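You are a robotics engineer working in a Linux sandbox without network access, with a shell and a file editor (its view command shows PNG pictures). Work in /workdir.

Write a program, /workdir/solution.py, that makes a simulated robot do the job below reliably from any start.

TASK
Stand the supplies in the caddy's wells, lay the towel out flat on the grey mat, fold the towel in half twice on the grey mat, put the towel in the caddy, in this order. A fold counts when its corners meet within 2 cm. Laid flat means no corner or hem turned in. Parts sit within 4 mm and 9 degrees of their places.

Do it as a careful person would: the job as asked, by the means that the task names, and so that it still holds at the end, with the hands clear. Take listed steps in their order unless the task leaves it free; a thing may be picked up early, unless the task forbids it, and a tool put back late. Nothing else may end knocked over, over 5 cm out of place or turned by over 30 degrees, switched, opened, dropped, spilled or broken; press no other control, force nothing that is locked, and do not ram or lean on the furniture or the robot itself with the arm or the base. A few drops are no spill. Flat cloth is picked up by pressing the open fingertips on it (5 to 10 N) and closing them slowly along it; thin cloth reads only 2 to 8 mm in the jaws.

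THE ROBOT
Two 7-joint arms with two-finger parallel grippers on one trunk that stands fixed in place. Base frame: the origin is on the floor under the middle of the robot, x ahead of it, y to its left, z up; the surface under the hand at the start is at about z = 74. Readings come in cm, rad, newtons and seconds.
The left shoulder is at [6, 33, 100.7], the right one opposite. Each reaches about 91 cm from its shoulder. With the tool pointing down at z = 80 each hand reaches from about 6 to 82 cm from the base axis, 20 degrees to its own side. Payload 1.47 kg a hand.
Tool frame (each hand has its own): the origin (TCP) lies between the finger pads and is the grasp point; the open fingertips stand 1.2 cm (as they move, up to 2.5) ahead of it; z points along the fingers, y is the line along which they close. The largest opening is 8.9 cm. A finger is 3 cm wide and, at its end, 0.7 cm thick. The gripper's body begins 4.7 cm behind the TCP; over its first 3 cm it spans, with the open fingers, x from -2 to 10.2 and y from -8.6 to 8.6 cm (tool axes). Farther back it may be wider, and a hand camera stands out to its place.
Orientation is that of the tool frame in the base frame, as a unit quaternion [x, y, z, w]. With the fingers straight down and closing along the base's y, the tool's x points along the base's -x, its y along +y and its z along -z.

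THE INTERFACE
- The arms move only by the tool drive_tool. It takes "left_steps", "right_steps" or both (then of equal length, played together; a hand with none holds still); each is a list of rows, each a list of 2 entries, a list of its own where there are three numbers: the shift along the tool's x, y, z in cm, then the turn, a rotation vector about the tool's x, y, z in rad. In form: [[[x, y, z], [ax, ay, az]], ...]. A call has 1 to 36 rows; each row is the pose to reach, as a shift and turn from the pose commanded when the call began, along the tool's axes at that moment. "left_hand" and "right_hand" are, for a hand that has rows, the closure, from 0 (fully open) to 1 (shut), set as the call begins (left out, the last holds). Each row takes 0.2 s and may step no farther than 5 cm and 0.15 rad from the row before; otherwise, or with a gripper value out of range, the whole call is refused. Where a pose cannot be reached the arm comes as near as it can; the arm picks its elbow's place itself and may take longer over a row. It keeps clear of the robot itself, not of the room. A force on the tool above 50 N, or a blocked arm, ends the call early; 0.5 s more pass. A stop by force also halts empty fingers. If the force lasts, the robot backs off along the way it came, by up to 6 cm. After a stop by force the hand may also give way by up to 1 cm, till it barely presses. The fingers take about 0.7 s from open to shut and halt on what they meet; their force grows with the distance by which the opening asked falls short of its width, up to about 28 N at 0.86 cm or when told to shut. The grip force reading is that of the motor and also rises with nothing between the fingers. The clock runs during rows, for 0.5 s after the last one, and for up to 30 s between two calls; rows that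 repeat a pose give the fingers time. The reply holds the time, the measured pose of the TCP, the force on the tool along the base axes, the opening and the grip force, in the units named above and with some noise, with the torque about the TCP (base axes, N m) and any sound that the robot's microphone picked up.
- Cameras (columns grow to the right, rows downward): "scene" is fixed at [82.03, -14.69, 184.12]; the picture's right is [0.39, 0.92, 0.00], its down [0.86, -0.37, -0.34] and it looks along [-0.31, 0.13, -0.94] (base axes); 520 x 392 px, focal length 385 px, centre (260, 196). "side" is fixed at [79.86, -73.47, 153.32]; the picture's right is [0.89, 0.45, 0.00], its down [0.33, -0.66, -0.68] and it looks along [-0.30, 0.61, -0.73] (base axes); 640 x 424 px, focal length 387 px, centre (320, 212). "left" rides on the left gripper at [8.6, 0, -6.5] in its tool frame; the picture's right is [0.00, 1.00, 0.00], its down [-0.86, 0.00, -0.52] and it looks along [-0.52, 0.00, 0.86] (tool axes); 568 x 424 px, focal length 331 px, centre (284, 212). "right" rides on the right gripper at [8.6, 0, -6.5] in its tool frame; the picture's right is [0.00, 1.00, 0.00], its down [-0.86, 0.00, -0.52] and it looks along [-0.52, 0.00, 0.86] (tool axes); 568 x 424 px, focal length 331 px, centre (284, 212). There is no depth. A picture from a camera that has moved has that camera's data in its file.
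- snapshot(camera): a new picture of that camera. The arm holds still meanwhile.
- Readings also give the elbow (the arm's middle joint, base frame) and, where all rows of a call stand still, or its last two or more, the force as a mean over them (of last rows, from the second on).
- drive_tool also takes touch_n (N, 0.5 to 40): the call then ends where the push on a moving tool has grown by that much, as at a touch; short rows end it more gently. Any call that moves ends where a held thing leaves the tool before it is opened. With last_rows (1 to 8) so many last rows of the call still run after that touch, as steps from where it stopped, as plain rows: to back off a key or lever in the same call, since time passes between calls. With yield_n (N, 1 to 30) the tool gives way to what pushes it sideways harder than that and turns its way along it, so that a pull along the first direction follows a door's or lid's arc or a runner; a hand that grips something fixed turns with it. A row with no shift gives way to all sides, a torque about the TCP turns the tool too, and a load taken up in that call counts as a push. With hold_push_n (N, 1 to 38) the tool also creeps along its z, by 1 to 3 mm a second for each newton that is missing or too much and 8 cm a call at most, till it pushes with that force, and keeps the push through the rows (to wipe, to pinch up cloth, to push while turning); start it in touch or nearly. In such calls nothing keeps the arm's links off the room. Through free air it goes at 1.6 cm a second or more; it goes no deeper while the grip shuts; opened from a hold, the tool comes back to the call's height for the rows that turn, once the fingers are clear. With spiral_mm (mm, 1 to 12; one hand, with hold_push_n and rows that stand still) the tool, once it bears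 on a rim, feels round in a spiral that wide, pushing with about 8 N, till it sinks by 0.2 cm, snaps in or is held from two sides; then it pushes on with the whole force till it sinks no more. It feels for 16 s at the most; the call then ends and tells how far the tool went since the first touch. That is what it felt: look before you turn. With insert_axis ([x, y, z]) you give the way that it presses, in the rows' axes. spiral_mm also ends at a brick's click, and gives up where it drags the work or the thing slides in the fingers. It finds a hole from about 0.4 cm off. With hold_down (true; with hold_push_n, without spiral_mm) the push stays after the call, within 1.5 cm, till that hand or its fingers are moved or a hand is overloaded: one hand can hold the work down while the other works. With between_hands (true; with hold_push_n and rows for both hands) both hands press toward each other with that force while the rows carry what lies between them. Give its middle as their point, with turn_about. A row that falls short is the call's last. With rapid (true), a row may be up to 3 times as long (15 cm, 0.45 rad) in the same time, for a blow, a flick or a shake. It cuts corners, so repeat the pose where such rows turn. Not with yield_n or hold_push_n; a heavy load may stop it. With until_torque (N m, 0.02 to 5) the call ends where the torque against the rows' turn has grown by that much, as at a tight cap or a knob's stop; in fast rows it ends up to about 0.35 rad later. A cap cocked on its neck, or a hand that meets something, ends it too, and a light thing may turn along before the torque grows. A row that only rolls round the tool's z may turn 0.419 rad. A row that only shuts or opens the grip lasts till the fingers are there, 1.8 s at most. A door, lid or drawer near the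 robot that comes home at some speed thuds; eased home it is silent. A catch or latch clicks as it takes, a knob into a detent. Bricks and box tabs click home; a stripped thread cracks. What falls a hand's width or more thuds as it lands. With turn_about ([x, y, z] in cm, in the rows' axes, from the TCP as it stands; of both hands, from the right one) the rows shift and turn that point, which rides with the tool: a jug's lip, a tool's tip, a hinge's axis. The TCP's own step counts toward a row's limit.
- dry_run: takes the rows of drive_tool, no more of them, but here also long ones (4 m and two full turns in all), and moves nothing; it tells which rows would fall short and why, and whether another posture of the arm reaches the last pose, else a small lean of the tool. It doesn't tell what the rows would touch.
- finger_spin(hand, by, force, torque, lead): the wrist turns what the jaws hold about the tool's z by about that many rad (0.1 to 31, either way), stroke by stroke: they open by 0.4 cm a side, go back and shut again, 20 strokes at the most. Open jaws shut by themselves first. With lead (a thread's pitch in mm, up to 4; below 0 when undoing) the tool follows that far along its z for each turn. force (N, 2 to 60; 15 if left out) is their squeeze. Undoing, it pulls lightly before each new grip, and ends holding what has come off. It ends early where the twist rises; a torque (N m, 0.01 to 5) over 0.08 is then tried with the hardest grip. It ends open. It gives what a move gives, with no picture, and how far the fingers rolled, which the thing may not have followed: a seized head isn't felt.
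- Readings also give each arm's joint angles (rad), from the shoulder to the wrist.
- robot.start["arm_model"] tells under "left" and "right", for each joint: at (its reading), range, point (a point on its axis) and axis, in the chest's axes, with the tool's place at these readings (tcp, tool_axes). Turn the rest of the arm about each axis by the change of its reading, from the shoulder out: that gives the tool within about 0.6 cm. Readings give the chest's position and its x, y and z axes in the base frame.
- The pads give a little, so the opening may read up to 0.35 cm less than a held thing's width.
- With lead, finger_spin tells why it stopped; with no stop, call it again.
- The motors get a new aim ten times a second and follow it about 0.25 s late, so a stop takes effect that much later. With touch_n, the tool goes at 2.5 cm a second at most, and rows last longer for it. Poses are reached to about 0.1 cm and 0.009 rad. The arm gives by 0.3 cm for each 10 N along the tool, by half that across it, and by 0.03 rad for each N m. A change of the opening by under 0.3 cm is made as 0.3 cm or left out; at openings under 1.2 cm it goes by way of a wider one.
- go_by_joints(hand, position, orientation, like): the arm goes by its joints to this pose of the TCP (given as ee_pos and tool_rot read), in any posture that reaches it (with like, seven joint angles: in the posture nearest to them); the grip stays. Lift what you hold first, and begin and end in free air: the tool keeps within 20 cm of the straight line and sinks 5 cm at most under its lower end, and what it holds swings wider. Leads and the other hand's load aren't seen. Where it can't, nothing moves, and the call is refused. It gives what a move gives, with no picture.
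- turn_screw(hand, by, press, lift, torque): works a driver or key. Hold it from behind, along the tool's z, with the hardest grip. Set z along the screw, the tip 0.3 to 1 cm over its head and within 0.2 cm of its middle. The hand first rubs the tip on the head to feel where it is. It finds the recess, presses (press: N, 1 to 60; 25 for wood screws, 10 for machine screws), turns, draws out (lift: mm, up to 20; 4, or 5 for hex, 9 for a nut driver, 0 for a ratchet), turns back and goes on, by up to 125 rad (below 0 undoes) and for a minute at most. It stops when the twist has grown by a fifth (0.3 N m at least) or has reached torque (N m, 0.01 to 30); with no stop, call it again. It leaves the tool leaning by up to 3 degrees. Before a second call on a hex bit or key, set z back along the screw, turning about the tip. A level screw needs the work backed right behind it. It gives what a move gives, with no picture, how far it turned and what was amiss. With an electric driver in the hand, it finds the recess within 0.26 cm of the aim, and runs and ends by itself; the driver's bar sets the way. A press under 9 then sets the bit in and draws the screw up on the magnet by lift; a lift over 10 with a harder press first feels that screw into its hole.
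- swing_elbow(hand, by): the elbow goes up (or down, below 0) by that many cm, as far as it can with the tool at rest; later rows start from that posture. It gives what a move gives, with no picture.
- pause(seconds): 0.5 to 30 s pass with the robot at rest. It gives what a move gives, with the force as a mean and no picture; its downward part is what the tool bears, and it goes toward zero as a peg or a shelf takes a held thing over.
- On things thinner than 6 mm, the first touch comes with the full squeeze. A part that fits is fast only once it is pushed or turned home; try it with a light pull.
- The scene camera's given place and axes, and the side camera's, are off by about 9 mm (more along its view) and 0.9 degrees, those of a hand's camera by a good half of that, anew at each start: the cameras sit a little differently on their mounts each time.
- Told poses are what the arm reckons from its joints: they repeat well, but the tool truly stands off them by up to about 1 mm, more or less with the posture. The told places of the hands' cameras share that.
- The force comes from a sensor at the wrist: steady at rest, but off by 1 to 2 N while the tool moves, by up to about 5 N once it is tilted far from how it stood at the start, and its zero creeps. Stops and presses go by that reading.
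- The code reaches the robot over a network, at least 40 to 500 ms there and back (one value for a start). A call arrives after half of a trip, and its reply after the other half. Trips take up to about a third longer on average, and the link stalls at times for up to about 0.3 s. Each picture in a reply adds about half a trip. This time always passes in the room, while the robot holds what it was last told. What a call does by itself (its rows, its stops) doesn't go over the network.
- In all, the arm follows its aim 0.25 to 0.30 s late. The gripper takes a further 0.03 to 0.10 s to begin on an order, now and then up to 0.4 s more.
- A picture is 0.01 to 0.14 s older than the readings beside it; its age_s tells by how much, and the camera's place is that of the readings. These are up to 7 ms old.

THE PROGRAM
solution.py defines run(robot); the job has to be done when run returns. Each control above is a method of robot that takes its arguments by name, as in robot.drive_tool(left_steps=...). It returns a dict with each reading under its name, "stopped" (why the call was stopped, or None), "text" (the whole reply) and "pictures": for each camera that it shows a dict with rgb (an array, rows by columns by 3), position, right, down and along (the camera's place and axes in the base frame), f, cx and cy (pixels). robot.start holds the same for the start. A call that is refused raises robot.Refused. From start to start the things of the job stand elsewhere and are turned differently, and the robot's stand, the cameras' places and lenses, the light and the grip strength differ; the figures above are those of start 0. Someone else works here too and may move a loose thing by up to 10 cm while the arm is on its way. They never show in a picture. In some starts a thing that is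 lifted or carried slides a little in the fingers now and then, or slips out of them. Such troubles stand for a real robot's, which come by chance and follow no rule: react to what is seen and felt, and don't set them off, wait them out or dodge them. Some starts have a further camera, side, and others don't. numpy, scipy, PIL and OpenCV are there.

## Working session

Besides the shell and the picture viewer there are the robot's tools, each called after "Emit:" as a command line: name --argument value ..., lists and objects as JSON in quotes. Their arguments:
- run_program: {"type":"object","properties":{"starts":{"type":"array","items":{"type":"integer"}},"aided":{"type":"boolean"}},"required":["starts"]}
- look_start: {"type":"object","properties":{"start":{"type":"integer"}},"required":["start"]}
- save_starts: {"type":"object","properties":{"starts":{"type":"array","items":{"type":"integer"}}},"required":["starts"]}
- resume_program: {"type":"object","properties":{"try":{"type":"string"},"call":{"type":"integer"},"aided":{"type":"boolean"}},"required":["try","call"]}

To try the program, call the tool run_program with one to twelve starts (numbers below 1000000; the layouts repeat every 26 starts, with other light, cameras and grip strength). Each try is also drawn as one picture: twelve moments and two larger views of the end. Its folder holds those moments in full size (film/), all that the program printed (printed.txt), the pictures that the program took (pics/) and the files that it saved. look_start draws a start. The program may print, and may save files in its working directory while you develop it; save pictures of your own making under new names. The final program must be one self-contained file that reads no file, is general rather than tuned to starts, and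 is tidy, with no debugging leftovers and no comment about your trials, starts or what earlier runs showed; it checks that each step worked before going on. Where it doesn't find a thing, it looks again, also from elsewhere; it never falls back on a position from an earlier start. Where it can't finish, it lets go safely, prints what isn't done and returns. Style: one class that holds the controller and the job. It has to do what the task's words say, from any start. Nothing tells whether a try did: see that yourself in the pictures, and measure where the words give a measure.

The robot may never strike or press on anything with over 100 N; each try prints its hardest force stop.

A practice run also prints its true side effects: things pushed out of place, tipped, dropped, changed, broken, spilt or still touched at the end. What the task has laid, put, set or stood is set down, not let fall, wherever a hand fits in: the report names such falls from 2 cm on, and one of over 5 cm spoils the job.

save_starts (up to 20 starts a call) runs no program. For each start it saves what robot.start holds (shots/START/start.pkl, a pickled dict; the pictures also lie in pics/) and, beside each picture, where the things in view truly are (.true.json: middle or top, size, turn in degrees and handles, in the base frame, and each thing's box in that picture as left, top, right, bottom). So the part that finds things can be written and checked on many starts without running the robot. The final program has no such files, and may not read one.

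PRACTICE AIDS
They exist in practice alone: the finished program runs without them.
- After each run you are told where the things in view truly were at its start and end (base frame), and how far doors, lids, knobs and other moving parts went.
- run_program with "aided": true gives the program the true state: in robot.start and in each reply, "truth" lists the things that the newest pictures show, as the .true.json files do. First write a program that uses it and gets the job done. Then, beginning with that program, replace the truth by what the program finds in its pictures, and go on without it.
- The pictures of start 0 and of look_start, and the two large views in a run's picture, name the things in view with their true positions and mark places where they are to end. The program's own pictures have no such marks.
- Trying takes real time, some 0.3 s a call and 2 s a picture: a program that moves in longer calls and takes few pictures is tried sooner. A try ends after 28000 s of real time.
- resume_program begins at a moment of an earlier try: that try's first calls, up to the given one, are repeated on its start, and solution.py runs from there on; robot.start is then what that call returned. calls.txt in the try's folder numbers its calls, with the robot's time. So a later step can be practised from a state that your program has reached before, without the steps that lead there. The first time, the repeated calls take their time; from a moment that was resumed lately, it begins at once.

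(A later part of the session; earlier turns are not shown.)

```bash
cd /workdir && ls && wc -l src/* dev/* && cat mk.sh && cat src/a_head* src/b_move*
```

```text
__pycache__
dev
mk.sh
pics
runs
sh2.py
shots
show.py
solution.py
src
start0
tools.py
v
   151 src/a_head.py
   157 src/b_move.py
   146 src/c_see.py
   328 src/d_supplies.py
   326 src/e_spread.py
   158 src/f_fold.py
    54 dev/base0.py
   141 dev/base1.py
   194 dev/base2.py
   167 dev/base3.py
   194 dev/base4.py
   236 dev/base5.py
    43 dev/cal.py
    12 dev/cal2.py
    32 dev/cal3.py
    30 dev/faces.py
    15 dev/ftip.py
    23 dev/ftip2.py
    68 dev/hooks.py
    71 dev/mock.py
    21 dev/off.py
    56 dev/run_fold.py
    51 dev/run_job.py
     7 dev/run_list.py
    25 dev/run_reach.py
    21 dev/run_spread.py
    10 dev/run_sup.py
    31 dev/stats.py
    48 dev/sup0.py
    15 dev/sup_stats.py
    27 dev/t1.py
    16 dev/t10.py
    17 dev/t2.py
    27 dev/t3.py
    26 dev/t4.py
    12 dev/t5.py
     8 dev/t6.py
    14 dev/t7.py
    12 dev/t8.py
    18 dev/t9.py
    42 dev/tell.py
  3050 total
cat src/*.py > solution.py; [ -n "$1" ] && cat dev/hooks.py dev/$1.py >> solution.py; python3 -m py_compile solution.py && wc -l solution.py
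"""Stands the supplies in the caddy's wells, then spreads, folds and stows the towel.

Lengths are in cm, and heights count from the table top. A hand's pose is the vector
[x, y, z, yaw, lean x, lean y] of its shut fingertips; a thing's pose is the place of its
middle and its rotation matrix.
"""
from types import SimpleNamespace as Record

import cv2
import numpy as np
from scipy.spatial.transform import Rotation

TABLE = np.array([0, 0, 74.0])
TIP = 2.45          # the shut fingertips stand this far ahead of the TCP
WIDE = 8.9          # largest opening
HANDS = ("left", "right")
STEPS = ("standing the supplies in the wells", "laying the towel flat on the mat",
         "folding the towel twice", "putting the towel in the caddy")
SHOULDER = {"left": np.array([6, 33, 26.7]), "right": np.array([6, -33, 26.7])}
DOWN = np.diag([-1.0, 1.0, -1.0])
UP = np.array([0, 0, 1.0, 0, 0, 0])
SPAN = 63.0         # the wrist stays this near to the shoulder
CARRY = 10.2        # a carried thing clears the tallest supply


def norm(v):
    return np.linalg.norm(v, axis=-1)


def unit(v):
    return v / norm(v)[..., None]


def heading(a):
    return np.stack([np.cos(a), np.sin(a)], -1)


def angle(v):
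    return np.arctan2(v[1], v[0])


def across(v):
    return np.array([-v[1], v[0]])


def wrap(a, period=2 * np.pi):
    return (a + period / 2) % period - period / 2


def ramp(x, low, high):
    return np.clip((x - low) / (high - low), 0, 1)


def turn(vector):
    return Rotation.from_rotvec(vector).as_matrix()


def spin(yaw):
    return turn(np.multiply.outer(yaw, [0, 0, 1.0]))


def attitude(yaw, lean=(0, 0)):
    """The tool's axes for a yaw and a lean, which points where the fingers point."""
    return turn([lean[1], -lean[0], 0]) @ spin(yaw) @ DOWN


def spot(xy, z, yaw, lean=(0, 0)):
    return np.r_[xy[:2], z, yaw, lean]


def box(xs, ys, zs):
    return np.array([[x, y, z] for x in xs for y in ys for z in zs], float)


def barrel(*rings):
    around = heading(np.arange(20) * np.pi / 10)
    return np.array([[*(r * u), z] for r, z in rings for u in around])


def shape(middle, parts, **more):
    """A thing as convex parts (colour, weight, points), about a middle at that height.

    A part with a negative weight lacks the colour; such marks tell the top from the foot.
    """
    parts = [(colour, weight, points - [0, 0, middle]) for colour, weight, points in parts]
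    hull = np.vstack([points for _, _, points in parts])
    return Record(parts=parts, hull=hull, middle=middle, radius=norm(hull).max(), **more)


# Hue from and to (degrees), and the saturations between which a pixel begins to count.
COLOURS = {
    "red": (-30, 15, 0.2, 0.4), "orange": (17, 41, 0.27, 0.47), "yellow": (39, 66, 0.2, 0.36),
    "green": (115, 160, 0.16, 0.28), "teal": (168, 197, 0.3, 0.45), "blue": (205, 260, 0.24, 0.4),
}

# In the order of placing: the flat ones need room beside their wells, the oiler is tallest.
# well: its place along the caddy; sides: equal ways to stand in it; grip: the fingertips' height.
SUPPLIES = {
    "spares case": shape(2.3, [
        ("red", 1, box((-2.42, 2.42), (-1.08, 1.08), (0, 4.55))),
        *[("red", -0.1, box((-0.35, 0.35), (y,), (3.1, 4.0))) for y in (-1.1, 1.1)],
    ], size=(5.0, 2.2, 4.6), well=0, sides=2, grip=2.2),
    "cell tester": shape(3.2, [
        ("slate", 1, box((-1.93, 1.93), (-0.63, 0.63), (0, 6.3))),
        *[("slate", -0.1, box((-1.45, 1.45), (y,), (4.25, 5.6))) for y in (-0.65, 0.65)],
    ], size=(4.0, 1.3, 6.4), well=10, sides=2, grip=3.0),
    "receiver battery": shape(2.8, [
        ("blue", 1, box((-1.44, 1.44), (-1.44, 1.44), (0.1, 5.55))),
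        *[("blue", -0.1, barrel((0.45, 5.6)) + [x, x, 0]) for x in (-0.7, 0.7)],
    ], size=(3.0, 3.0, 5.6), well=-10, sides=4, grip=2.7),
    "grease pot": shape(2.35, [
        ("green", 1, barrel((1.9, 3.85), (1.9, 4.65))),
        ("green", -0.4, barrel((1.85, 0), (1.85, 3.8))),
    ], size=(3.9, 3.9, 4.7), well=5, sides=12, grip=2.6),
    "shaft oiler": shape(2.8, [
        ("yellow", 0.5, barrel((1.29, 4.5), (1.29, 5.0), (0.7, 5.6))),
        ("yellow", 0.3, barrel((1.25, 0), (1.25, 1.5))),
        ("red", 0.5, barrel((0.64, 5.8), (0.64, 6.7), (0.19, 8.15))),
    ], size=(2.6, 2.6, 8.2), well=-5, sides=12, grip=2.7),
}
CADDY = shape(0, [("orange", 0.7, box((-12.5, 12.5), (-13.75, 6.85), (0, 3))),
                  ("orange", 0.7, box((-12.5, 12.5), (6.85, 13.75), (0, 0.4)))])
CADDY_FLOOR = 0.4
RIM = 1.8                       # the wells' depth
WELLS_Y, BIN_Y = 10.5, -3.4     # the row of wells and the middle of the bin, across the caddy
MAT = shape(0, [("grey", 1, box((-24.5, 24.5), (-22, 22), (0,)))])
FINGERS = shape(0, [("dark", 0.7, np.array(
    [[1.55, 4.75, -1.12], [-1.45, 4.75, -1.12], [-1.45, 5.17, -1.12], [-1.45, 5.17, 0.4],
     [1.55, 4.45, -0.93], [1.55, 4.45, 0.9], [-1.45, 4.45, -0.93]]) * [1, side, 1]) for side in (-1, 1)])

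# The ways in which a fit may vary a pose: rows of a shift and a turn.
ON_TABLE = np.eye(6)[[0, 1, 5]]
ANY_WAY = np.eye(6)
RESTS = turn(np.pi / 2 * np.array([[0, 0, 0], [1, 0, 0], [0, 1, 0], [2, 0, 0]]))
COMPASS = heading(np.arange(40) * np.pi / 20 + 0.01).T


class Job:
    def __init__(self, robot):
        self.robot = robot
        self.now = dict(robot.start)
        self.random = np.random.default_rng(0)
        self.mounts = {}
        self.caddy = self.mat = None
        self.main = self.other = self.side = self.bed = None
        self.drift = np.zeros(2)
        self.foreign = np.zeros((0, 2))
        self.places = {}
        self.parked = set()
        self.done = 0

    # ---------------------------------------------------------------- moving

    def tcp(self, hand):
        return self.now[hand + "_ee_pos"] - TABLE

    def axes(self, hand):
        return Rotation.from_quat(self.now[hand + "_tool_rot"]).as_matrix()

    def opening(self, hand):
        return self.now[hand + "_opening"]

    @staticmethod
    def bearing(hand, xy):
        return angle(xy[:2] - SHOULDER[hand][:2])

    @staticmethod
    def nearer(xy):
        return "left" if xy[1] > 0 else "right"

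    def easy(self, hand, xy, yaw, period=2 * np.pi):
        """The equivalent yaw that twists the wrist least."""
        middle = self.bearing(hand, xy) + np.pi
        return middle + wrap(yaw - middle, period)

    def pose(self, hand):
        axes = self.axes(hand)
        lean = heading(angle(axes[:, 2])) * np.arccos(np.clip(-axes[2, 2], -1, 1))
        yaw = angle((axes.T @ attitude(0, lean))[:, 0])
        twist = self.now[hand + "_joint angles"][6] * (1 if hand == "left" else -1)
        near = self.bearing(hand, self.tcp(hand)) + np.pi + twist
        return np.r_[self.tcp(hand) + TIP * axes[:, 2], near + wrap(yaw - near), lean]

    @staticmethod
    def span(hand, tip, leans):
        """How far the wrist is from the shoulder at these leans, with a margin for leaning."""
        size = np.maximum(norm(leans), 1e-6)[..., None]
        along = np.concatenate([leans * np.sin(size) / size, -np.cos(size)], -1)
        flange = tip - (24.7 + TIP) * along - SHOULDER[hand]
        axial = (flange * along).sum(-1)
        return np.hypot(axial, norm(flange - axial[..., None] * along) - 7.6) + 2 * size[..., 0]

    def reach(self, hand, pose, toward=None):
        """The pose, leaning as much further as the arm needs to get there."""
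        toward = heading(self.bearing(hand, pose)) if toward is None else toward
        leans = pose[4:] + np.outer(np.linspace(0, 1.5, 151), toward)
        return np.r_[pose[:4], leans[np.argmin(np.maximum(self.span(hand, pose[:3], leans), SPAN))]]

    def drive(self, steps, opening=None, **options):
        for hand, rows in steps.items():
            options[hand + "_steps"] = rows
            if opening is not None:
                options[hand + "_hand"] = float(np.clip(1 - opening / WIDE, 0, 1))
        self.now.update(self.robot.drive_tool(**options))
        return not self.now["stopped"]

    def move(self, ways, step=4.5, settle=0, **options):
        """Leads hands through their poses together; tells whether they all got there."""
        start, rows = np.array([self.pose(hand) for hand in ways]), []
        for goal in map(np.array, zip(*ways.values())):
            shares = np.linspace(0, 1, int(norm(goal - start).max() / 2) + 5)[1:]
            line = np.array([start] + [[self.reach(*pair) for pair in zip(ways, start + (goal - start) * share)]
                                       for share in shares])
            change = np.diff(line, axis=0)
            swing = norm(change[..., 3:]) + 0.4 * abs(change[..., 3]) * norm(line[1:, :, 4:]).clip(0, 1)
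            effort = np.r_[0, np.cumsum(np.maximum(norm(change[..., :3]) / step, swing / 0.135).max(1) + 1e-6)]
            times = np.linspace(0, effort[-1], int(np.ceil(effort[-1])) + 1)[1:]
            columns = [np.interp(times, effort, column) for column in line.reshape(len(line), -1).T]
            rows += list(np.stack(columns, 1).reshape(len(times), -1, 6))
            start = line[-1]
        rows += rows[-1:] * settle
        for first in range(0, len(rows), 36):
            part, steps = np.array(rows[first:first + 36]), {}
            for hand, poses in zip(ways, part.swapaxes(0, 1)):
                tcp, back = self.tcp(hand), self.axes(hand).T
                turns = [attitude(pose[3], pose[4:]) for pose in poses]
                steps[hand] = [[(back @ (pose[:3] - TIP * axes[:, 2] - tcp)).tolist(),
                                Rotation.from_matrix(back @ axes).as_rotvec().tolist()]
                               for pose, axes in zip(poses, turns)]
            finished = self.drive(steps, **options)
            miss = np.array([self.pose(hand) for hand in ways]) - part[-1]
            if not finished or norm(miss[:, :3]).max() > 1.5 or abs(wrap(miss[:, 3:])).max() > 0.15:
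                return False
        return True

    def go(self, hand, *poses, **options):
        return self.move({hand: poses}, **options)

    def hold(self, hands, rows, opening=None, **options):
        return self.drive({hand: [[[0, 0, 0], [0, 0, 0]]] * rows for hand in hands}, opening, **options)

    def rise(self, hand, height, **options):
        pose = self.pose(hand)
        return pose[2] > height - 0.5 or self.go(hand, pose + UP * (height - pose[2]), **options)

    def go_by_joints(self, hand, pose):
        """Takes the hand through free air to a pose, with the arm in its natural posture."""
        side, bearing = (1 if hand == "left" else -1), self.bearing(hand, pose)
        axes = attitude(pose[3], pose[4:])
        like = [-side * bearing, -0.3, 0, 2.0, 0, 1.2, side * (pose[3] - bearing - np.pi)]
        try:
            self.now.update(self.robot.go_by_joints(
                hand=hand, position=(pose[:3] - TIP * axes[:, 2] + TABLE).tolist(),
                orientation=Rotation.from_matrix(axes).as_quat().tolist(), like=[float(q) for q in like]))
        except self.robot.Refused:
            return False
        return norm(self.pose(hand)[:3] - pose[:3]) < 1.5

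    def park(self, hand):
        """Takes a hand out of the way; the right one keeps off the wall at the table's end."""
        if hand not in self.parked:
            y = -38 if self.caddy is None else np.clip(self.caddy.place[1] - 83, -57, -38)
            xy = np.array([25, 57 if hand == "left" else y])
            pose = spot(xy, 36, self.bearing(hand, xy) + np.pi)
            if not self.rise(hand, 30):
                self.go(hand, self.pose(hand) + [6, 0, 6, 0, 0, 0])
                self.rise(hand, 30)
            if not self.go_by_joints(hand, pose):
                self.go(hand, pose)
            self.parked.add(hand)

    def use(self, hand):
        """Gives the table to this hand alone."""
        self.park("left" if hand == "right" else "right")

    def travel(self, hand, pose, height=12.0, **options):
        """Goes up, over and down to a pose."""
        self.parked.discard(hand)
        here = self.pose(hand)
        over = pose + UP * max(height - pose[2], 0)
        way = [here + UP * (over[2] - here[2])] if here[2] < over[2] else []
        if self.go(hand, *way, over, pose, settle=2, **options):
            return True
        if self.now["stopped"]:
            return False
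        self.rise(hand, 22)
        return (self.go_by_joints(hand, self.reach(hand, pose + UP * max(22 - pose[2], 0)))
                and self.go(hand, pose, settle=2, **options))

    def hover(self, hand, pose, opening):
        """Brings an empty hand to a pose over cloth, with room in its joints for what follows."""
        if hand in self.parked or abs(self.now[hand + "_joint angles"][2]) > 1.8:
            self.rise(hand, 20)
            self.go_by_joints(hand, self.reach(hand, pose + UP * 16))
        return self.travel(hand, pose, 9, opening=opening)

    def look(self, hand, xy, distance, twist=0.0, lean=0.0):
        """A picture of a place on the table from that far, the hand being open and empty."""
        bearing = self.bearing(hand, xy)
        for size in np.arange(lean, 1.3, 0.05):
            axes = attitude(bearing + np.pi + twist, heading(bearing) * size)
            tip = np.r_[xy[:2], 0] - axes @ (distance * np.array([-0.41, 0, 0.91]) + [8.6, 0, -6.5 - TIP])
            tip[2] = max(tip[2], 0.5 * distance)
            if self.span(hand, tip, heading(bearing) * size) < SPAN:
                break
        self.travel(hand, np.r_[tip, bearing + np.pi + twist, heading(bearing) * size], opening=WIDE)
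        return self.picture(hand)
```

```bash
cd /workdir && cat src/c_see*
```

```text
    # ---------------------------------------------------------------- seeing

    def develop(self, shot, position, axes):
        """A picture, balanced on its bright neutral pixels, with its camera's pose."""
        rgb = cv2.GaussianBlur(shot["rgb"].astype(np.float32) / 255, (0, 0), 0.8)
        some = rgb[::4, ::4].reshape(-1, 3)
        some = some[np.ptp(some, axis=1) <= np.maximum(0.25 * some.max(1), 0.02)]
        white = np.median(some[some.sum(1) >= np.percentile(some.sum(1), 60)], 0)
        lens = np.array([[shot["f"], 0, shot["cx"]], [0, shot["f"], shot["cy"]], [0, 0, 1]])
        return Record(rgb=rgb / white, position=position, lens=lens @ axes.T, likeness={},
                      hidden=np.zeros(rgb.shape[:2], bool))

    def picture(self, camera):
        shot = self.robot.snapshot(camera=camera)["pictures"][camera]
        if camera not in HANDS:
            axes = np.column_stack([shot["right"], shot["down"], shot["along"]])
            return self.develop(shot, shot["position"] - TABLE, axes)
        return self.hand_picture(camera, shot, self.tcp(camera), self.axes(camera), self.opening(camera))

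    def hand_picture(self, hand, shot, tcp, axes, opening):
        offset, camera = self.mounts[hand]
        pic = self.develop(shot, tcp + axes @ offset, axes @ camera)
        tips = box((-1.5, 1.5), (-0.48 * opening, 0.48 * opening), (TIP - 1.25 * (opening / WIDE) ** 2,))
        tips = self.pixels(pic, tcp + tips @ axes.T - pic.position)
        top, left, right = int(tips[2:, 1].min()), int(tips[0, 0]), int(tips[1, 0])
        pic.hidden[top:, :left] = pic.hidden[top:, right:] = True
        return pic

    @staticmethod
    def pixels(pic, rays):
        uvw = rays @ pic.lens.T
        return (uvw[..., :2] / np.maximum(uvw[..., 2:], 1e-3)).astype(np.float32)

    @staticmethod
    def ground(pic, uv, z):
        """Where the rays of these pixels meet the height z."""
        rays = np.c_[uv, np.ones(len(uv))] @ np.linalg.inv(pic.lens).T
        return (pic.position + rays * ((pic.position[2] - z) / np.maximum(-rays[:, 2], 1e-3))[:, None])[:, :2]

    @staticmethod
    def likeness(pic, colour):
        """How much each pixel has that colour, from 0 to 1; not a number behind the fingers."""
        if colour not in pic.likeness:
            hue, saturation, value = cv2.split(cv2.cvtColor(pic.rgb.astype(np.float32), cv2.COLOR_RGB2HSV))
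            if colour == "dark":
                like = ramp(value, 0.72, 0.25) * ramp(saturation * value, 0.2, 0.12)
            elif colour == "slate":
                coolness = (pic.rgb[..., 2] - pic.rgb[..., 0]) / (value + 0.05)
                like = ramp(value, 0.75, 0.4) * ramp(saturation * value, 0.2, 0.12) * ramp(coolness, -0.2, 0)
            elif colour == "crease":
                shade = np.log(pic.rgb.sum(2) + 0.05)
                like = np.hypot(cv2.Sobel(shade, -1, 1, 0), cv2.Sobel(shade, -1, 0, 1))
                like /= np.percentile(np.append(like[Job.likeness(pic, "blue") > 0.5], 1), 50) + 1e-6
            elif colour == "grey":
                like = ramp(pic.rgb[..., 0], 1.05, 0.6) * ramp(saturation, 0.3, 0.2)
            else:
                first, last, pale, full = COLOURS[colour]
                off = abs(wrap(hue - (first + last) / 2, 360)) - (last - first) / 2
                like = ramp(off, 3, -3) * ramp(saturation, pale, full)
            pic.likeness[colour] = np.where(pic.hidden, np.nan, like).astype(np.float32)
        return pic.likeness[colour]

    def match(self, thing, pics, places, turns, margin, strict=False):
        """Scores poses by the step in colour across the outlines that they would have.

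        Strictly scored, the corner of some larger thing of that colour counts for nothing.
        """
        steps = (np.arange(3 + int(thing.radius)) + 0.5)[:, None] / (3 + int(thing.radius))
        score, views = 0, 0
        for pic in pics:
            for colour, weight, points in thing.parts:
                rays = places[:, None] + points @ turns.swapaxes(1, 2) - pic.position
                depth = np.maximum(-rays[..., 2:], 0.1)
                plan = rays[..., :2] / depth
                ring = np.take_along_axis(plan, (plan @ COMPASS).argmax(1)[..., None], 1)
                sides = np.roll(ring, -1, 1) - ring
                length = norm(sides)
                pose, k = np.nonzero(length)
                out = sides[pose, k, ::-1] * [1, -1] / length[pose, k, None]
                out *= np.maximum(margin / depth.mean(1), 0.004)[pose]
                on = ring[pose, k, None] + sides[pose, k, None] * steps
                inner, outer = (self.sample(pic, colour, on + s * out[:, None]) for s in (-1, 1))
                share = length[pose, k] / length.sum(1)[pose]
                step = inner - outer * (2 if strict and weight > 0 and thing.radius < 10 else 1)
                score += weight * np.bincount(pose, share * np.nan_to_num(step).mean(1), len(places))
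                views += np.bincount(pose, share * np.isfinite(step).mean(1), len(places)) / len(thing.parts)
        return score / (np.maximum(views, (1 + len(pics)) / 2) if strict else len(pics))

    def sample(self, pic, colour, plan):
        uv = self.pixels(pic, np.insert(plan, 2, -1, -1))
        flat = np.resize(uv, (uv.size // 2000 + 1, 1000, 2))
        values = cv2.remap(self.likeness(pic, colour), flat, None, cv2.INTER_LINEAR, borderValue=np.nan)
        return values.ravel()[:uv.size // 2].reshape(uv.shape[:-1])

    def fit(self, thing, pics, places, turns, spread, free=ON_TABLE, anchor=0.0):
        """The best pose near the given ones, by random trials that narrow step by step.

        An anchor keeps the first pose in whatever respect the pictures tell nothing.
        """
        places, turns = np.reshape(places, (-1, 3)), np.reshape(turns, (-1, 3, 3))
        first, facing = places[0], turns[0, :, 0]
        best = np.argsort(-self.match(thing, pics, places, turns, spread, True))[:64]
        places, turns = places[best], turns[best]
        for size in np.geomspace(spread, 0.015, 6 * len(free)):
            count = len(places)
            change = self.random.normal(0, size, (count, max(16, 80 * len(free) // count), len(free))) @ free
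            change[:, 0] = 0
            tries = change.shape[1]
            change = change.reshape(-1, 6)
            places = places.repeat(tries, 0) + change[:, :3]
            turns = turn(change[:, 3:] / thing.radius) @ turns.repeat(tries, 0)
            strayed = abs(places - first).sum(1) + 0.5 * thing.radius * norm(turns[..., 0] - facing)
            score = (self.match(thing, pics, places, turns, max(size, 0.12)) - anchor * strayed).reshape(count, tries)
            best = (np.arange(count) * tries + score.argmax(1))[np.argsort(-score.max(1))[:(count + 1) // 2]]
            places, turns = places[best], turns[best]
        score = self.match(thing, pics, places[:1], turns[:1], 0.35, True)[0]
        return Record(place=places[0], turn=turns[0], score=score)

    def locate(self, thing, pics, near, radius, rest=np.eye(3), floor=lambda xy: 0):
        """Fits a thing, resting that way, to the patches of its colour within a circle."""
        colour, _, points = thing.parts[0]
        heights = (points - (thing.hull @ rest[2]).min() * rest[2]) @ rest[2]
        found = [near[:2]]
        for pic in pics:
            uv = np.argwhere(self.likeness(pic, colour) > 0.4)[:, ::-1]
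            xy = self.ground(pic, uv, self.random.uniform(heights.min(), heights.max(), len(uv)))
            found.append(xy[norm(xy - near[:2]) < radius])
        xy = self.random.choice(np.vstack(found), 3000)
        turns = spin(self.random.uniform(0, 2 * np.pi, len(xy))) @ rest
        xy = xy - (turns @ points.mean(0))[:, :2]
        places = np.c_[xy, np.zeros(len(xy)) + floor(xy) - (thing.hull @ rest[2]).min()]
        return self.fit(thing, pics, places, turns, 0.2 * thing.radius)

    def set_mount(self, hand, shots):
        """Corrects the place of a hand's camera by where its open fingertips show."""
        shot, axes = self.robot.start["pictures"][hand], self.robot.start[hand + "_tool_rot"]
        axes = Rotation.from_quat(axes).as_matrix().T
        offset = axes @ (shot["position"] - np.array(self.robot.start[hand + "_ee_pos"]))
        camera = axes @ np.column_stack([shot["right"], shot["down"], shot["along"]])
        pics = [self.develop(shot, DOWN @ offset, DOWN @ camera) for shot in shots]
        free = np.vstack([np.eye(6)[:3], np.r_[0, 0, 0, 0.2 * unit(DOWN @ offset)]])
        found = self.fit(FINGERS, pics, self.random.normal(0, 0.5, (500, 3)), [np.eye(3)] * 500, 0.4, free)
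        back = DOWN @ found.turn.T
        self.mounts[hand] = back @ (DOWN @ offset - found.place), back @ DOWN @ camera
        return found.score
```

```bash
cd /workdir && cat src/d_supplies*
```

```text
    # ---------------------------------------------------------------- getting to know the table

    def prepare(self):
        for hand in HANDS:
            self.park(hand)
            shots = [self.robot.start["pictures"][hand]]
            for twist in (0, 1.3, -2.6):
                self.go(hand, self.pose(hand) + [0, 0, 0, twist, 0, 0], opening=WIDE)
                shots.append(self.robot.snapshot(camera=hand)["pictures"][hand])
            self.set_mount(hand, shots)
            self.go(hand, self.pose(hand) + [0, 0, 0, 1.3, 0, 0])

    def search(self, thing, enough):
        """Finds the caddy or the mat: from the scene camera, else along the table; then from near."""
        for y in (None, 15, -15, 45, -45):
            xy = np.array([48, y or 0])
            if y is not None:
                self.use(self.nearer(xy))
            pic = self.picture("scene") if y is None else self.look(self.nearer(xy), xy, 55, lean=0.3)
            guess = self.locate(thing, [pic], xy, 90)
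            if guess.score > enough / 2 and 25 < guess.place[0] < 75:
                hand = self.nearer(guess.place)
                self.use(hand)
                pics = [self.look(hand, guess.place, 22 + thing.radius, twist) for twist in (-1.3, 1.3)]
                found = max((self.fit(thing, pics, guess.place, spin(k * np.pi / 2) @ guess.turn, 2.0)
                             for k in range(4)), key=lambda found: found.score)
                if found.score > enough:
                    return found
        return None

    def find_caddy(self):
        self.caddy = self.search(CADDY, 0.36)
        if self.caddy is None:
            raise RuntimeError("the caddy was not found")
        self.parked.discard("right")

    def in_caddy(self, x, y, z=0.0):
        return self.caddy.place + self.caddy.turn @ [x, y, z]

    def floor(self, xy):
        inside = abs((xy - self.caddy.place[:2]) @ self.caddy.turn[:2, :2]) < [12.5, 13.75]
        return CADDY_FLOOR * inside.all(-1)

    # ---------------------------------------------------------------- the supplies

    def well(self, name):
        thing = SUPPLIES[name]
        return Record(place=self.in_caddy(thing.well, WELLS_Y, CADDY_FLOOR + thing.middle),
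                      turn=self.caddy.turn @ spin(np.pi / 2))

    def is_seated(self, name, found):
        return norm(found.place - self.well(name).place) < 0.6 and found.turn[2, 2] > 0.97

    def is_in_bin(self, found):
        return norm(found.place[:2] - self.in_caddy(0, BIN_Y)[:2]) < 5

    def list_supplies(self):
        """Looks over the table beside and beyond the wells for supplies that stand there."""
        pics = []
        for x, y, twist in ((-4, 18, 0.4), (14, 20, -0.5), (28, 12, 0.4)):
            xy = self.in_caddy(x, y)
            self.use(self.nearer(xy))
            pics.append(self.look(self.nearer(xy), xy, 44, twist, 0.15))
        for name, thing in SUPPLIES.items():
            found = self.locate(thing, pics, self.in_caddy(14, 12), 35, floor=self.floor)
            if found.score > 0.15:
                self.places[name] = found

    def rest_fit(self, thing, pics, near, radius):
        """The best fit among all the ways in which a thing can rest on the table."""
        return max((self.locate(thing, pics, near, radius, rest, self.floor) for rest in RESTS),
                   key=lambda found: found.score)

    def examine(self, name, xy):
        """Looks at a supply from three sides to tell how it stands or lies."""
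        thing, hand = SUPPLIES[name], self.nearer(xy)
        self.use(hand)
        distance = 26 if self.floor(xy[:2]) else 40
        pics = [self.look(hand, xy, distance, twist) for twist in (-2.0, 0, 2.0)]
        if norm(xy[:2] - self.caddy.place[:2]) < 15:
            self.follow_caddy(pics)
        found = self.rest_fit(thing, pics, xy, 6)
        middle = thing.parts[0][2].mean(0)
        turns = Rotation.random(4000, self.random).as_matrix()
        places = found.place + found.turn @ middle - turns @ middle + self.random.normal([0, 0, 0.7], 0.9, (4000, 3))
        propped = self.fit(thing, pics, places, turns, 0.7, ANY_WAY)
        free = ANY_WAY if propped.score > found.score + 0.12 else ON_TABLE
        found = propped if free is ANY_WAY else found
        if abs(found.turn[2, 2]) < 0.9 or free is ANY_WAY:
            other = found.turn @ turn([np.pi, 0, 0])
            flipped = self.fit(thing, pics, found.place + (found.turn - other) @ middle, other, 0.3, free)
            found = max(found, flipped, key=lambda found: found.score)
        return found

    def hunt(self, name):
        """Finds a supply that is not where it was last seen, wherever and however it lies."""
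        last = self.places.pop(name, self.well(name)).place
        spots = sorted((self.in_caddy(x, y) for x in (0, 25, 42) for y in (-32, -5, 22)), key=lambda xy: norm(xy - last))
        doubts = []
        for xy in [last, *spots]:
            self.use(self.nearer(xy))
            guess = self.rest_fit(SUPPLIES[name], [self.look(self.nearer(xy), xy, 46, lean=0.3)], xy, 30)
            if guess.score > 0.3 and all(norm(guess.place - seen.place) > 4 for seen in doubts):
                doubts.append(self.examine(name, guess.place))
                if doubts[-1].score > 0.6:
                    break
        found = max(doubts, key=lambda found: found.score, default=None)
        if found is None or found.score < 0.35:
            raise RuntimeError(f"the {name} was not found")
        self.places[name] = found

    def clutter(self, name):
        """Points on the caddy and on the other supplies, which the hand has to miss."""
        xs, ys = np.arange(-12.5, 13), np.linspace(-13.75, 6.85, 21)
        points = np.vstack([box(xs, ys[[0, -1]], (3,)), box(xs[[0, -1]], ys, (3,)), box(xs, (8.5, 12), (2,))])
        points = [self.caddy.place + points @ self.caddy.turn.T]
        for other, found in self.places.items():
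            if other != name:
                hull = SUPPLIES[other].hull
                hull = np.vstack([hull, (hull[:, None] + hull).reshape(-1, 3)[::1 + len(hull) // 4] / 2])
                points.append(found.place + hull @ found.turn.T)
        return np.vstack(points)

    def strain(self, hand, pose, opening, clutter):
        """How awkward a pose is: near clutter or the table, leaning, twisted or hard to reach."""
        axes = attitude(pose[3], pose[4:])
        x, y, z = ((clutter - pose[:3]) @ axes).T
        y = abs(y) - opening / 2
        fingers = np.max([abs(x) - 1.6, -y, 0.9 * (y - 0.8 + 0.48 * z), z], 0)
        body = np.max([-3.5 - x, x - 10.5, y - 4.5, z + 7], 0)
        camera = pose[:3] + axes @ [10.2, 0, -7.2]
        gap = min(np.minimum(fingers, body).min(), camera[2] - 1.5)
        outward = ((camera - self.caddy.place) @ self.caddy.turn[:, :2] - [45, 28]).max()
        twist = abs(pose[3] - self.bearing(hand, pose) - np.pi)
        span, lean = self.span(hand, pose[:3], pose[4:]), norm(pose[4:])
        return (3 * max(0.7 - gap, 0) + 0.15 * max(outward, 0) + lean + 20 * max(lean - 1.1, 0)
                + 0.15 * twist + 5 * max(twist - 2.3, 0) + max(span - SPAN, 0) + 0.3 * max(24 - span, 0))

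    def grips(self, name, found):
        """Ways to take a supply: the closing line's yaw, the width, and the tilt seen along it."""
        thing, axis = SUPPLIES[name], found.turn[:, 2]
        if thing.sides > 4 and abs(axis[2]) < 0.985:
            lines = [(angle(axis), thing.size[0])]
        elif thing.sides > 4:
            lines = [(k * np.pi / 6, thing.size[0]) for k in range(6)]
        else:
            level = abs(found.turn[2, :2]).min() + 0.15
            lines = [(angle(found.turn[:, k]) + np.pi / 2, thing.size[k]) for k in (0, 1) if abs(found.turn[2, k]) < level]
        return [(yaw + half, width, np.arctan2(axis[:2] @ heading(yaw + half), axis[2]))
                for yaw, width in lines for half in (0, np.pi)]

    def goals(self, name, found, yaw, tilt):
        """Where a supply so gripped may go next: (price, place, the hand's yaw, its new tilt).

        One that stands goes to its well. One that has fallen is laid in the bin, where a
        leaning hand has room to take it and stand it up.
        """
        thing, square = SUPPLIES[name], angle(self.caddy.turn[:, 0]) + np.pi / 2
        if found.turn[2, 2] > 0.985:
            first = square + (yaw - angle(found.turn[:, 0]) if thing.sides <= 4 else 0)
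            return [(0, None, first + k * 2 * np.pi / thing.sides, 0) for k in range(thing.sides)]
        side = np.sign(tilt)
        return [*[(0, self.in_caddy(0, BIN_Y - 2), square + k * np.pi / 6, 0) for k in range(12)],
                (4, self.in_caddy(0, BIN_Y), square + (np.pi if side > 0 else 0), side * np.pi / 2),
                (8, self.in_caddy(0, BIN_Y), square, side * np.pi)]

    def plan(self, name, found):
        """The easiest pair of a grip on a supply and a place to put it."""
        thing, clutter, plans = SUPPLIES[name], self.clutter(name), []
        stands = found.turn[2, 2] > 0.985
        foot = found.place[2] + (thing.hull @ found.turn[2]).min()
        for hand in HANDS:
            for yaw, width, tilt in self.grips(name, found):
                yaw = self.easy(hand, found.place, yaw)
                ahead = -heading(yaw)
                outward = ahead * np.sign(ahead @ heading(self.bearing(hand, found.place)))
                for lean in (0, 1.05) if self.is_in_bin(found) and not stands else (0,):
                    grip = self.reach(hand, spot(found.place, foot + 3.5, yaw, ahead * lean), outward)
                    axes = attitude(yaw, grip[4:])
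                    grip[:3] = found.place + axes[:, 2] * 0.6
                    grip[2] = max(grip[2], foot + (thing.grip if stands else 0.3) + 1.5 * abs(axes[2, 0]))
                    cost = (self.strain(hand, grip, width + 2, clutter) + 0.7 * (hand in self.parked)
                            + 0.8 * (width > thing.size[1]))
                    for price, xy, new_yaw, new_tilt in self.goals(name, found, yaw, tilt):
                        plan = Record(hand=hand, grip=grip, width=width, xy=xy, lean=grip[4:] @ ahead - tilt + new_tilt,
                                      yaw=new_yaw - angle(self.caddy.turn[:, 0]),
                                      place=axes.T @ (found.place - grip[:3]), turn=axes.T @ found.turn)
                        plan.cost = cost + price + self.strain(hand, self.put_pose(name, plan), width + 1, clutter)
                        plans.append(plan)
        return min(plans, key=lambda plan: plan.cost)

    def put_pose(self, name, plan):
        """The hand's pose at which the thing it holds rests at its goal."""
        xy = self.well(name).place if plan.xy is None else plan.xy
        yaw = self.easy(plan.hand, xy, plan.yaw + angle(self.caddy.turn[:, 0]))
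        lean = -heading(yaw) * plan.lean
        axes = attitude(yaw, lean)
        z = CADDY_FLOOR - (SUPPLIES[name].hull @ (axes @ plan.turn)[2]).min()
        return np.r_[np.r_[xy[:2], z] - axes @ plan.place, yaw, lean]

    def pick(self, name):
        """Takes a supply where it was last seen; gives the plan it was taken by, or None."""
        thing, found = SUPPLIES[name], self.places[name]
        plan = self.plan(name, found)
        hand, top = plan.hand, found.place[2] + (thing.hull @ found.turn[2]).max()
        self.use(hand)
        twist = plan.grip[3] - self.bearing(hand, plan.grip) - np.pi
        pics = [self.look(hand, found.place, 25, twist - np.copysign(0.9, twist))]
        seen = self.fit(thing, pics, found.place, found.turn, 0.8)
        if seen.score < 0.3:
            return None
        plan = self.plan(name, seen)
        if plan.hand != hand:
            hand = plan.hand
            self.use(hand)
        hover = plan.grip + UP * (top + 1.3 + 1.5 * np.sin(norm(plan.grip[4:])) - plan.grip[2])
        if not self.travel(hand, hover, opening=plan.width + 2):
            return None
        pics.append(self.picture(hand))
        found = self.places[name] = self.fit(thing, pics, seen.place, seen.turn, 0.3)
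        if self.match(thing, pics[1:], found.place[None], found.turn[None], 0.3)[0] < 0.25:
            return None
        twist = wrap(angle((found.turn @ seen.turn.T)[:, 0])) if thing.sides <= 4 or found.turn[2, 2] < 0.985 else 0
        grip = spot(plan.grip[:2] + (found.place - seen.place)[:2], plan.grip[2], plan.grip[3] + twist,
                    spin(twist)[:2, :2] @ plan.grip[4:])
        self.go(hand, grip + UP * (hover[2] - grip[2]), grip, step=1.0, settle=1, touch_n=4)
        short = self.pose(hand)[2] - grip[2]
        if short > 1:
            return None
        plan.place -= self.axes(hand)[2] * short
        self.hold([hand], 2, plan.width - 0.3)
        self.hold([hand], 2, 0)
        return plan if self.holds(plan) else None

    def holds(self, plan):
        return abs(self.opening(plan.hand) - plan.width) < 0.45

    def follow_caddy(self, pics):
        """Keeps track of the caddy, which slides at a light push."""
        found = self.fit(CADDY, pics, self.caddy.place, self.caddy.turn, 0.5, anchor=0.03)
        anew = self.locate(CADDY, pics, self.caddy.place, 25) if found.score < 0.2 else found
        self.caddy = anew if anew.score > found.score + 0.15 else found

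    def bring(self, name, plan, height, pics):
        """Brings the held supply that high over its goal, and looks where the caddy is."""
        hand, put = plan.hand, self.put_pose(name, plan)
        there = self.travel(hand, put + UP * height, put[2] + height, step=3.5)
        self.places[name].place[:2] = self.pose(hand)[:2]
        if not there or not self.holds(plan):
            return False
        pics.append(self.picture(hand))
        self.follow_caddy(pics)
        return True

    def put(self, name, plan):
        """Sets the held supply down at its goal; tells whether it came to rest there."""
        hand, pics = plan.hand, []
        if not all(self.bring(name, plan, height, pics) for height in (CARRY, 4.5)):
            return False
        put, down = self.put_pose(name, plan), (-self.axes(hand)[2]).tolist()
        self.go(hand, *[put + UP * 3.5] * 3, put - UP * 0.7, step=0.35, touch_n=2.5)
        touch = self.pose(hand)[2]
        if plan.xy is None and touch > put[2] + 0.3:
            feel = dict(spiral_mm=4) if touch > put[2] + RIM - 0.4 else {}
            self.hold([hand], 3, hold_push_n=6, insert_axis=down, **feel)
            if self.pose(hand)[2] > max(put[2] + RIM, touch - 0.8) - 0.4:
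                plan.xy = self.in_caddy(0, BIN_Y)
                return self.put(name, plan)
        self.hold([hand], 2, plan.width + 1)
        self.go(hand, self.pose(hand) + UP * 3, self.pose(hand) + UP * 8, step=2.5)
        return True

    def shows_seated(self, name, pic, enough):
        well = self.well(name)
        found = self.fit(SUPPLIES[name], [pic], well.place, well.turn, 0.2, np.eye(6)[:2])
        return found.score > enough and self.is_seated(name, found)

    def looks_seated(self, name, hand):
        self.rise(hand, 18, opening=WIDE, settle=2)
        pic = self.picture(hand)
        self.follow_caddy([pic])
        return self.shows_seated(name, pic, 0.45)

    def look_at_caddy(self):
        """A picture across the bin toward the wells."""
        xy = self.in_caddy(0, 1)
        hand = self.nearer(xy)
        self.use(hand)
        twist = wrap(angle(self.caddy.turn[:, 1]) - self.bearing(hand, xy) - np.pi)
        pic = self.look(hand, xy, 38, np.clip(twist, -2, 2))
        self.follow_caddy([pic])
        return pic

    def empty_wells(self, pic):
        return [name for name in SUPPLIES if not self.shows_seated(name, pic, 0.25)]

    def stand_supply(self, name):
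        for _ in range(14):
            if name not in self.places:
                self.hunt(name)
            if self.is_seated(name, self.places[name]):
                return
            plan = self.pick(name)
            if plan and self.put(name, plan) and plan.xy is None and self.looks_seated(name, plan.hand):
                self.places[name] = self.well(name)
                return
            self.let_go()
            self.hunt(name)
        raise RuntimeError(f"the {name} does not stand in its well")

    def stand_supplies(self):
        self.find_caddy()
        self.list_supplies()
        for name in SUPPLIES:
            self.stand_supply(name)
        for name in self.empty_wells(self.look_at_caddy()):
            self.hunt(name)
            self.stand_supply(name)

    def let_go(self):
        """Sets down what a hand may still hold, opens it and lifts it clear."""
        for hand in HANDS:
            if hand not in self.parked:
                if self.now[hand + "_grip_force"] > 5 and self.opening(hand) > 0.14:
                    self.go(hand, self.pose(hand) * (1 - UP) + UP, step=1.0, touch_n=3)
                self.hold([hand], 2, min(self.opening(hand) + 2, WIDE))
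                self.rise(hand, 14, step=3)
```

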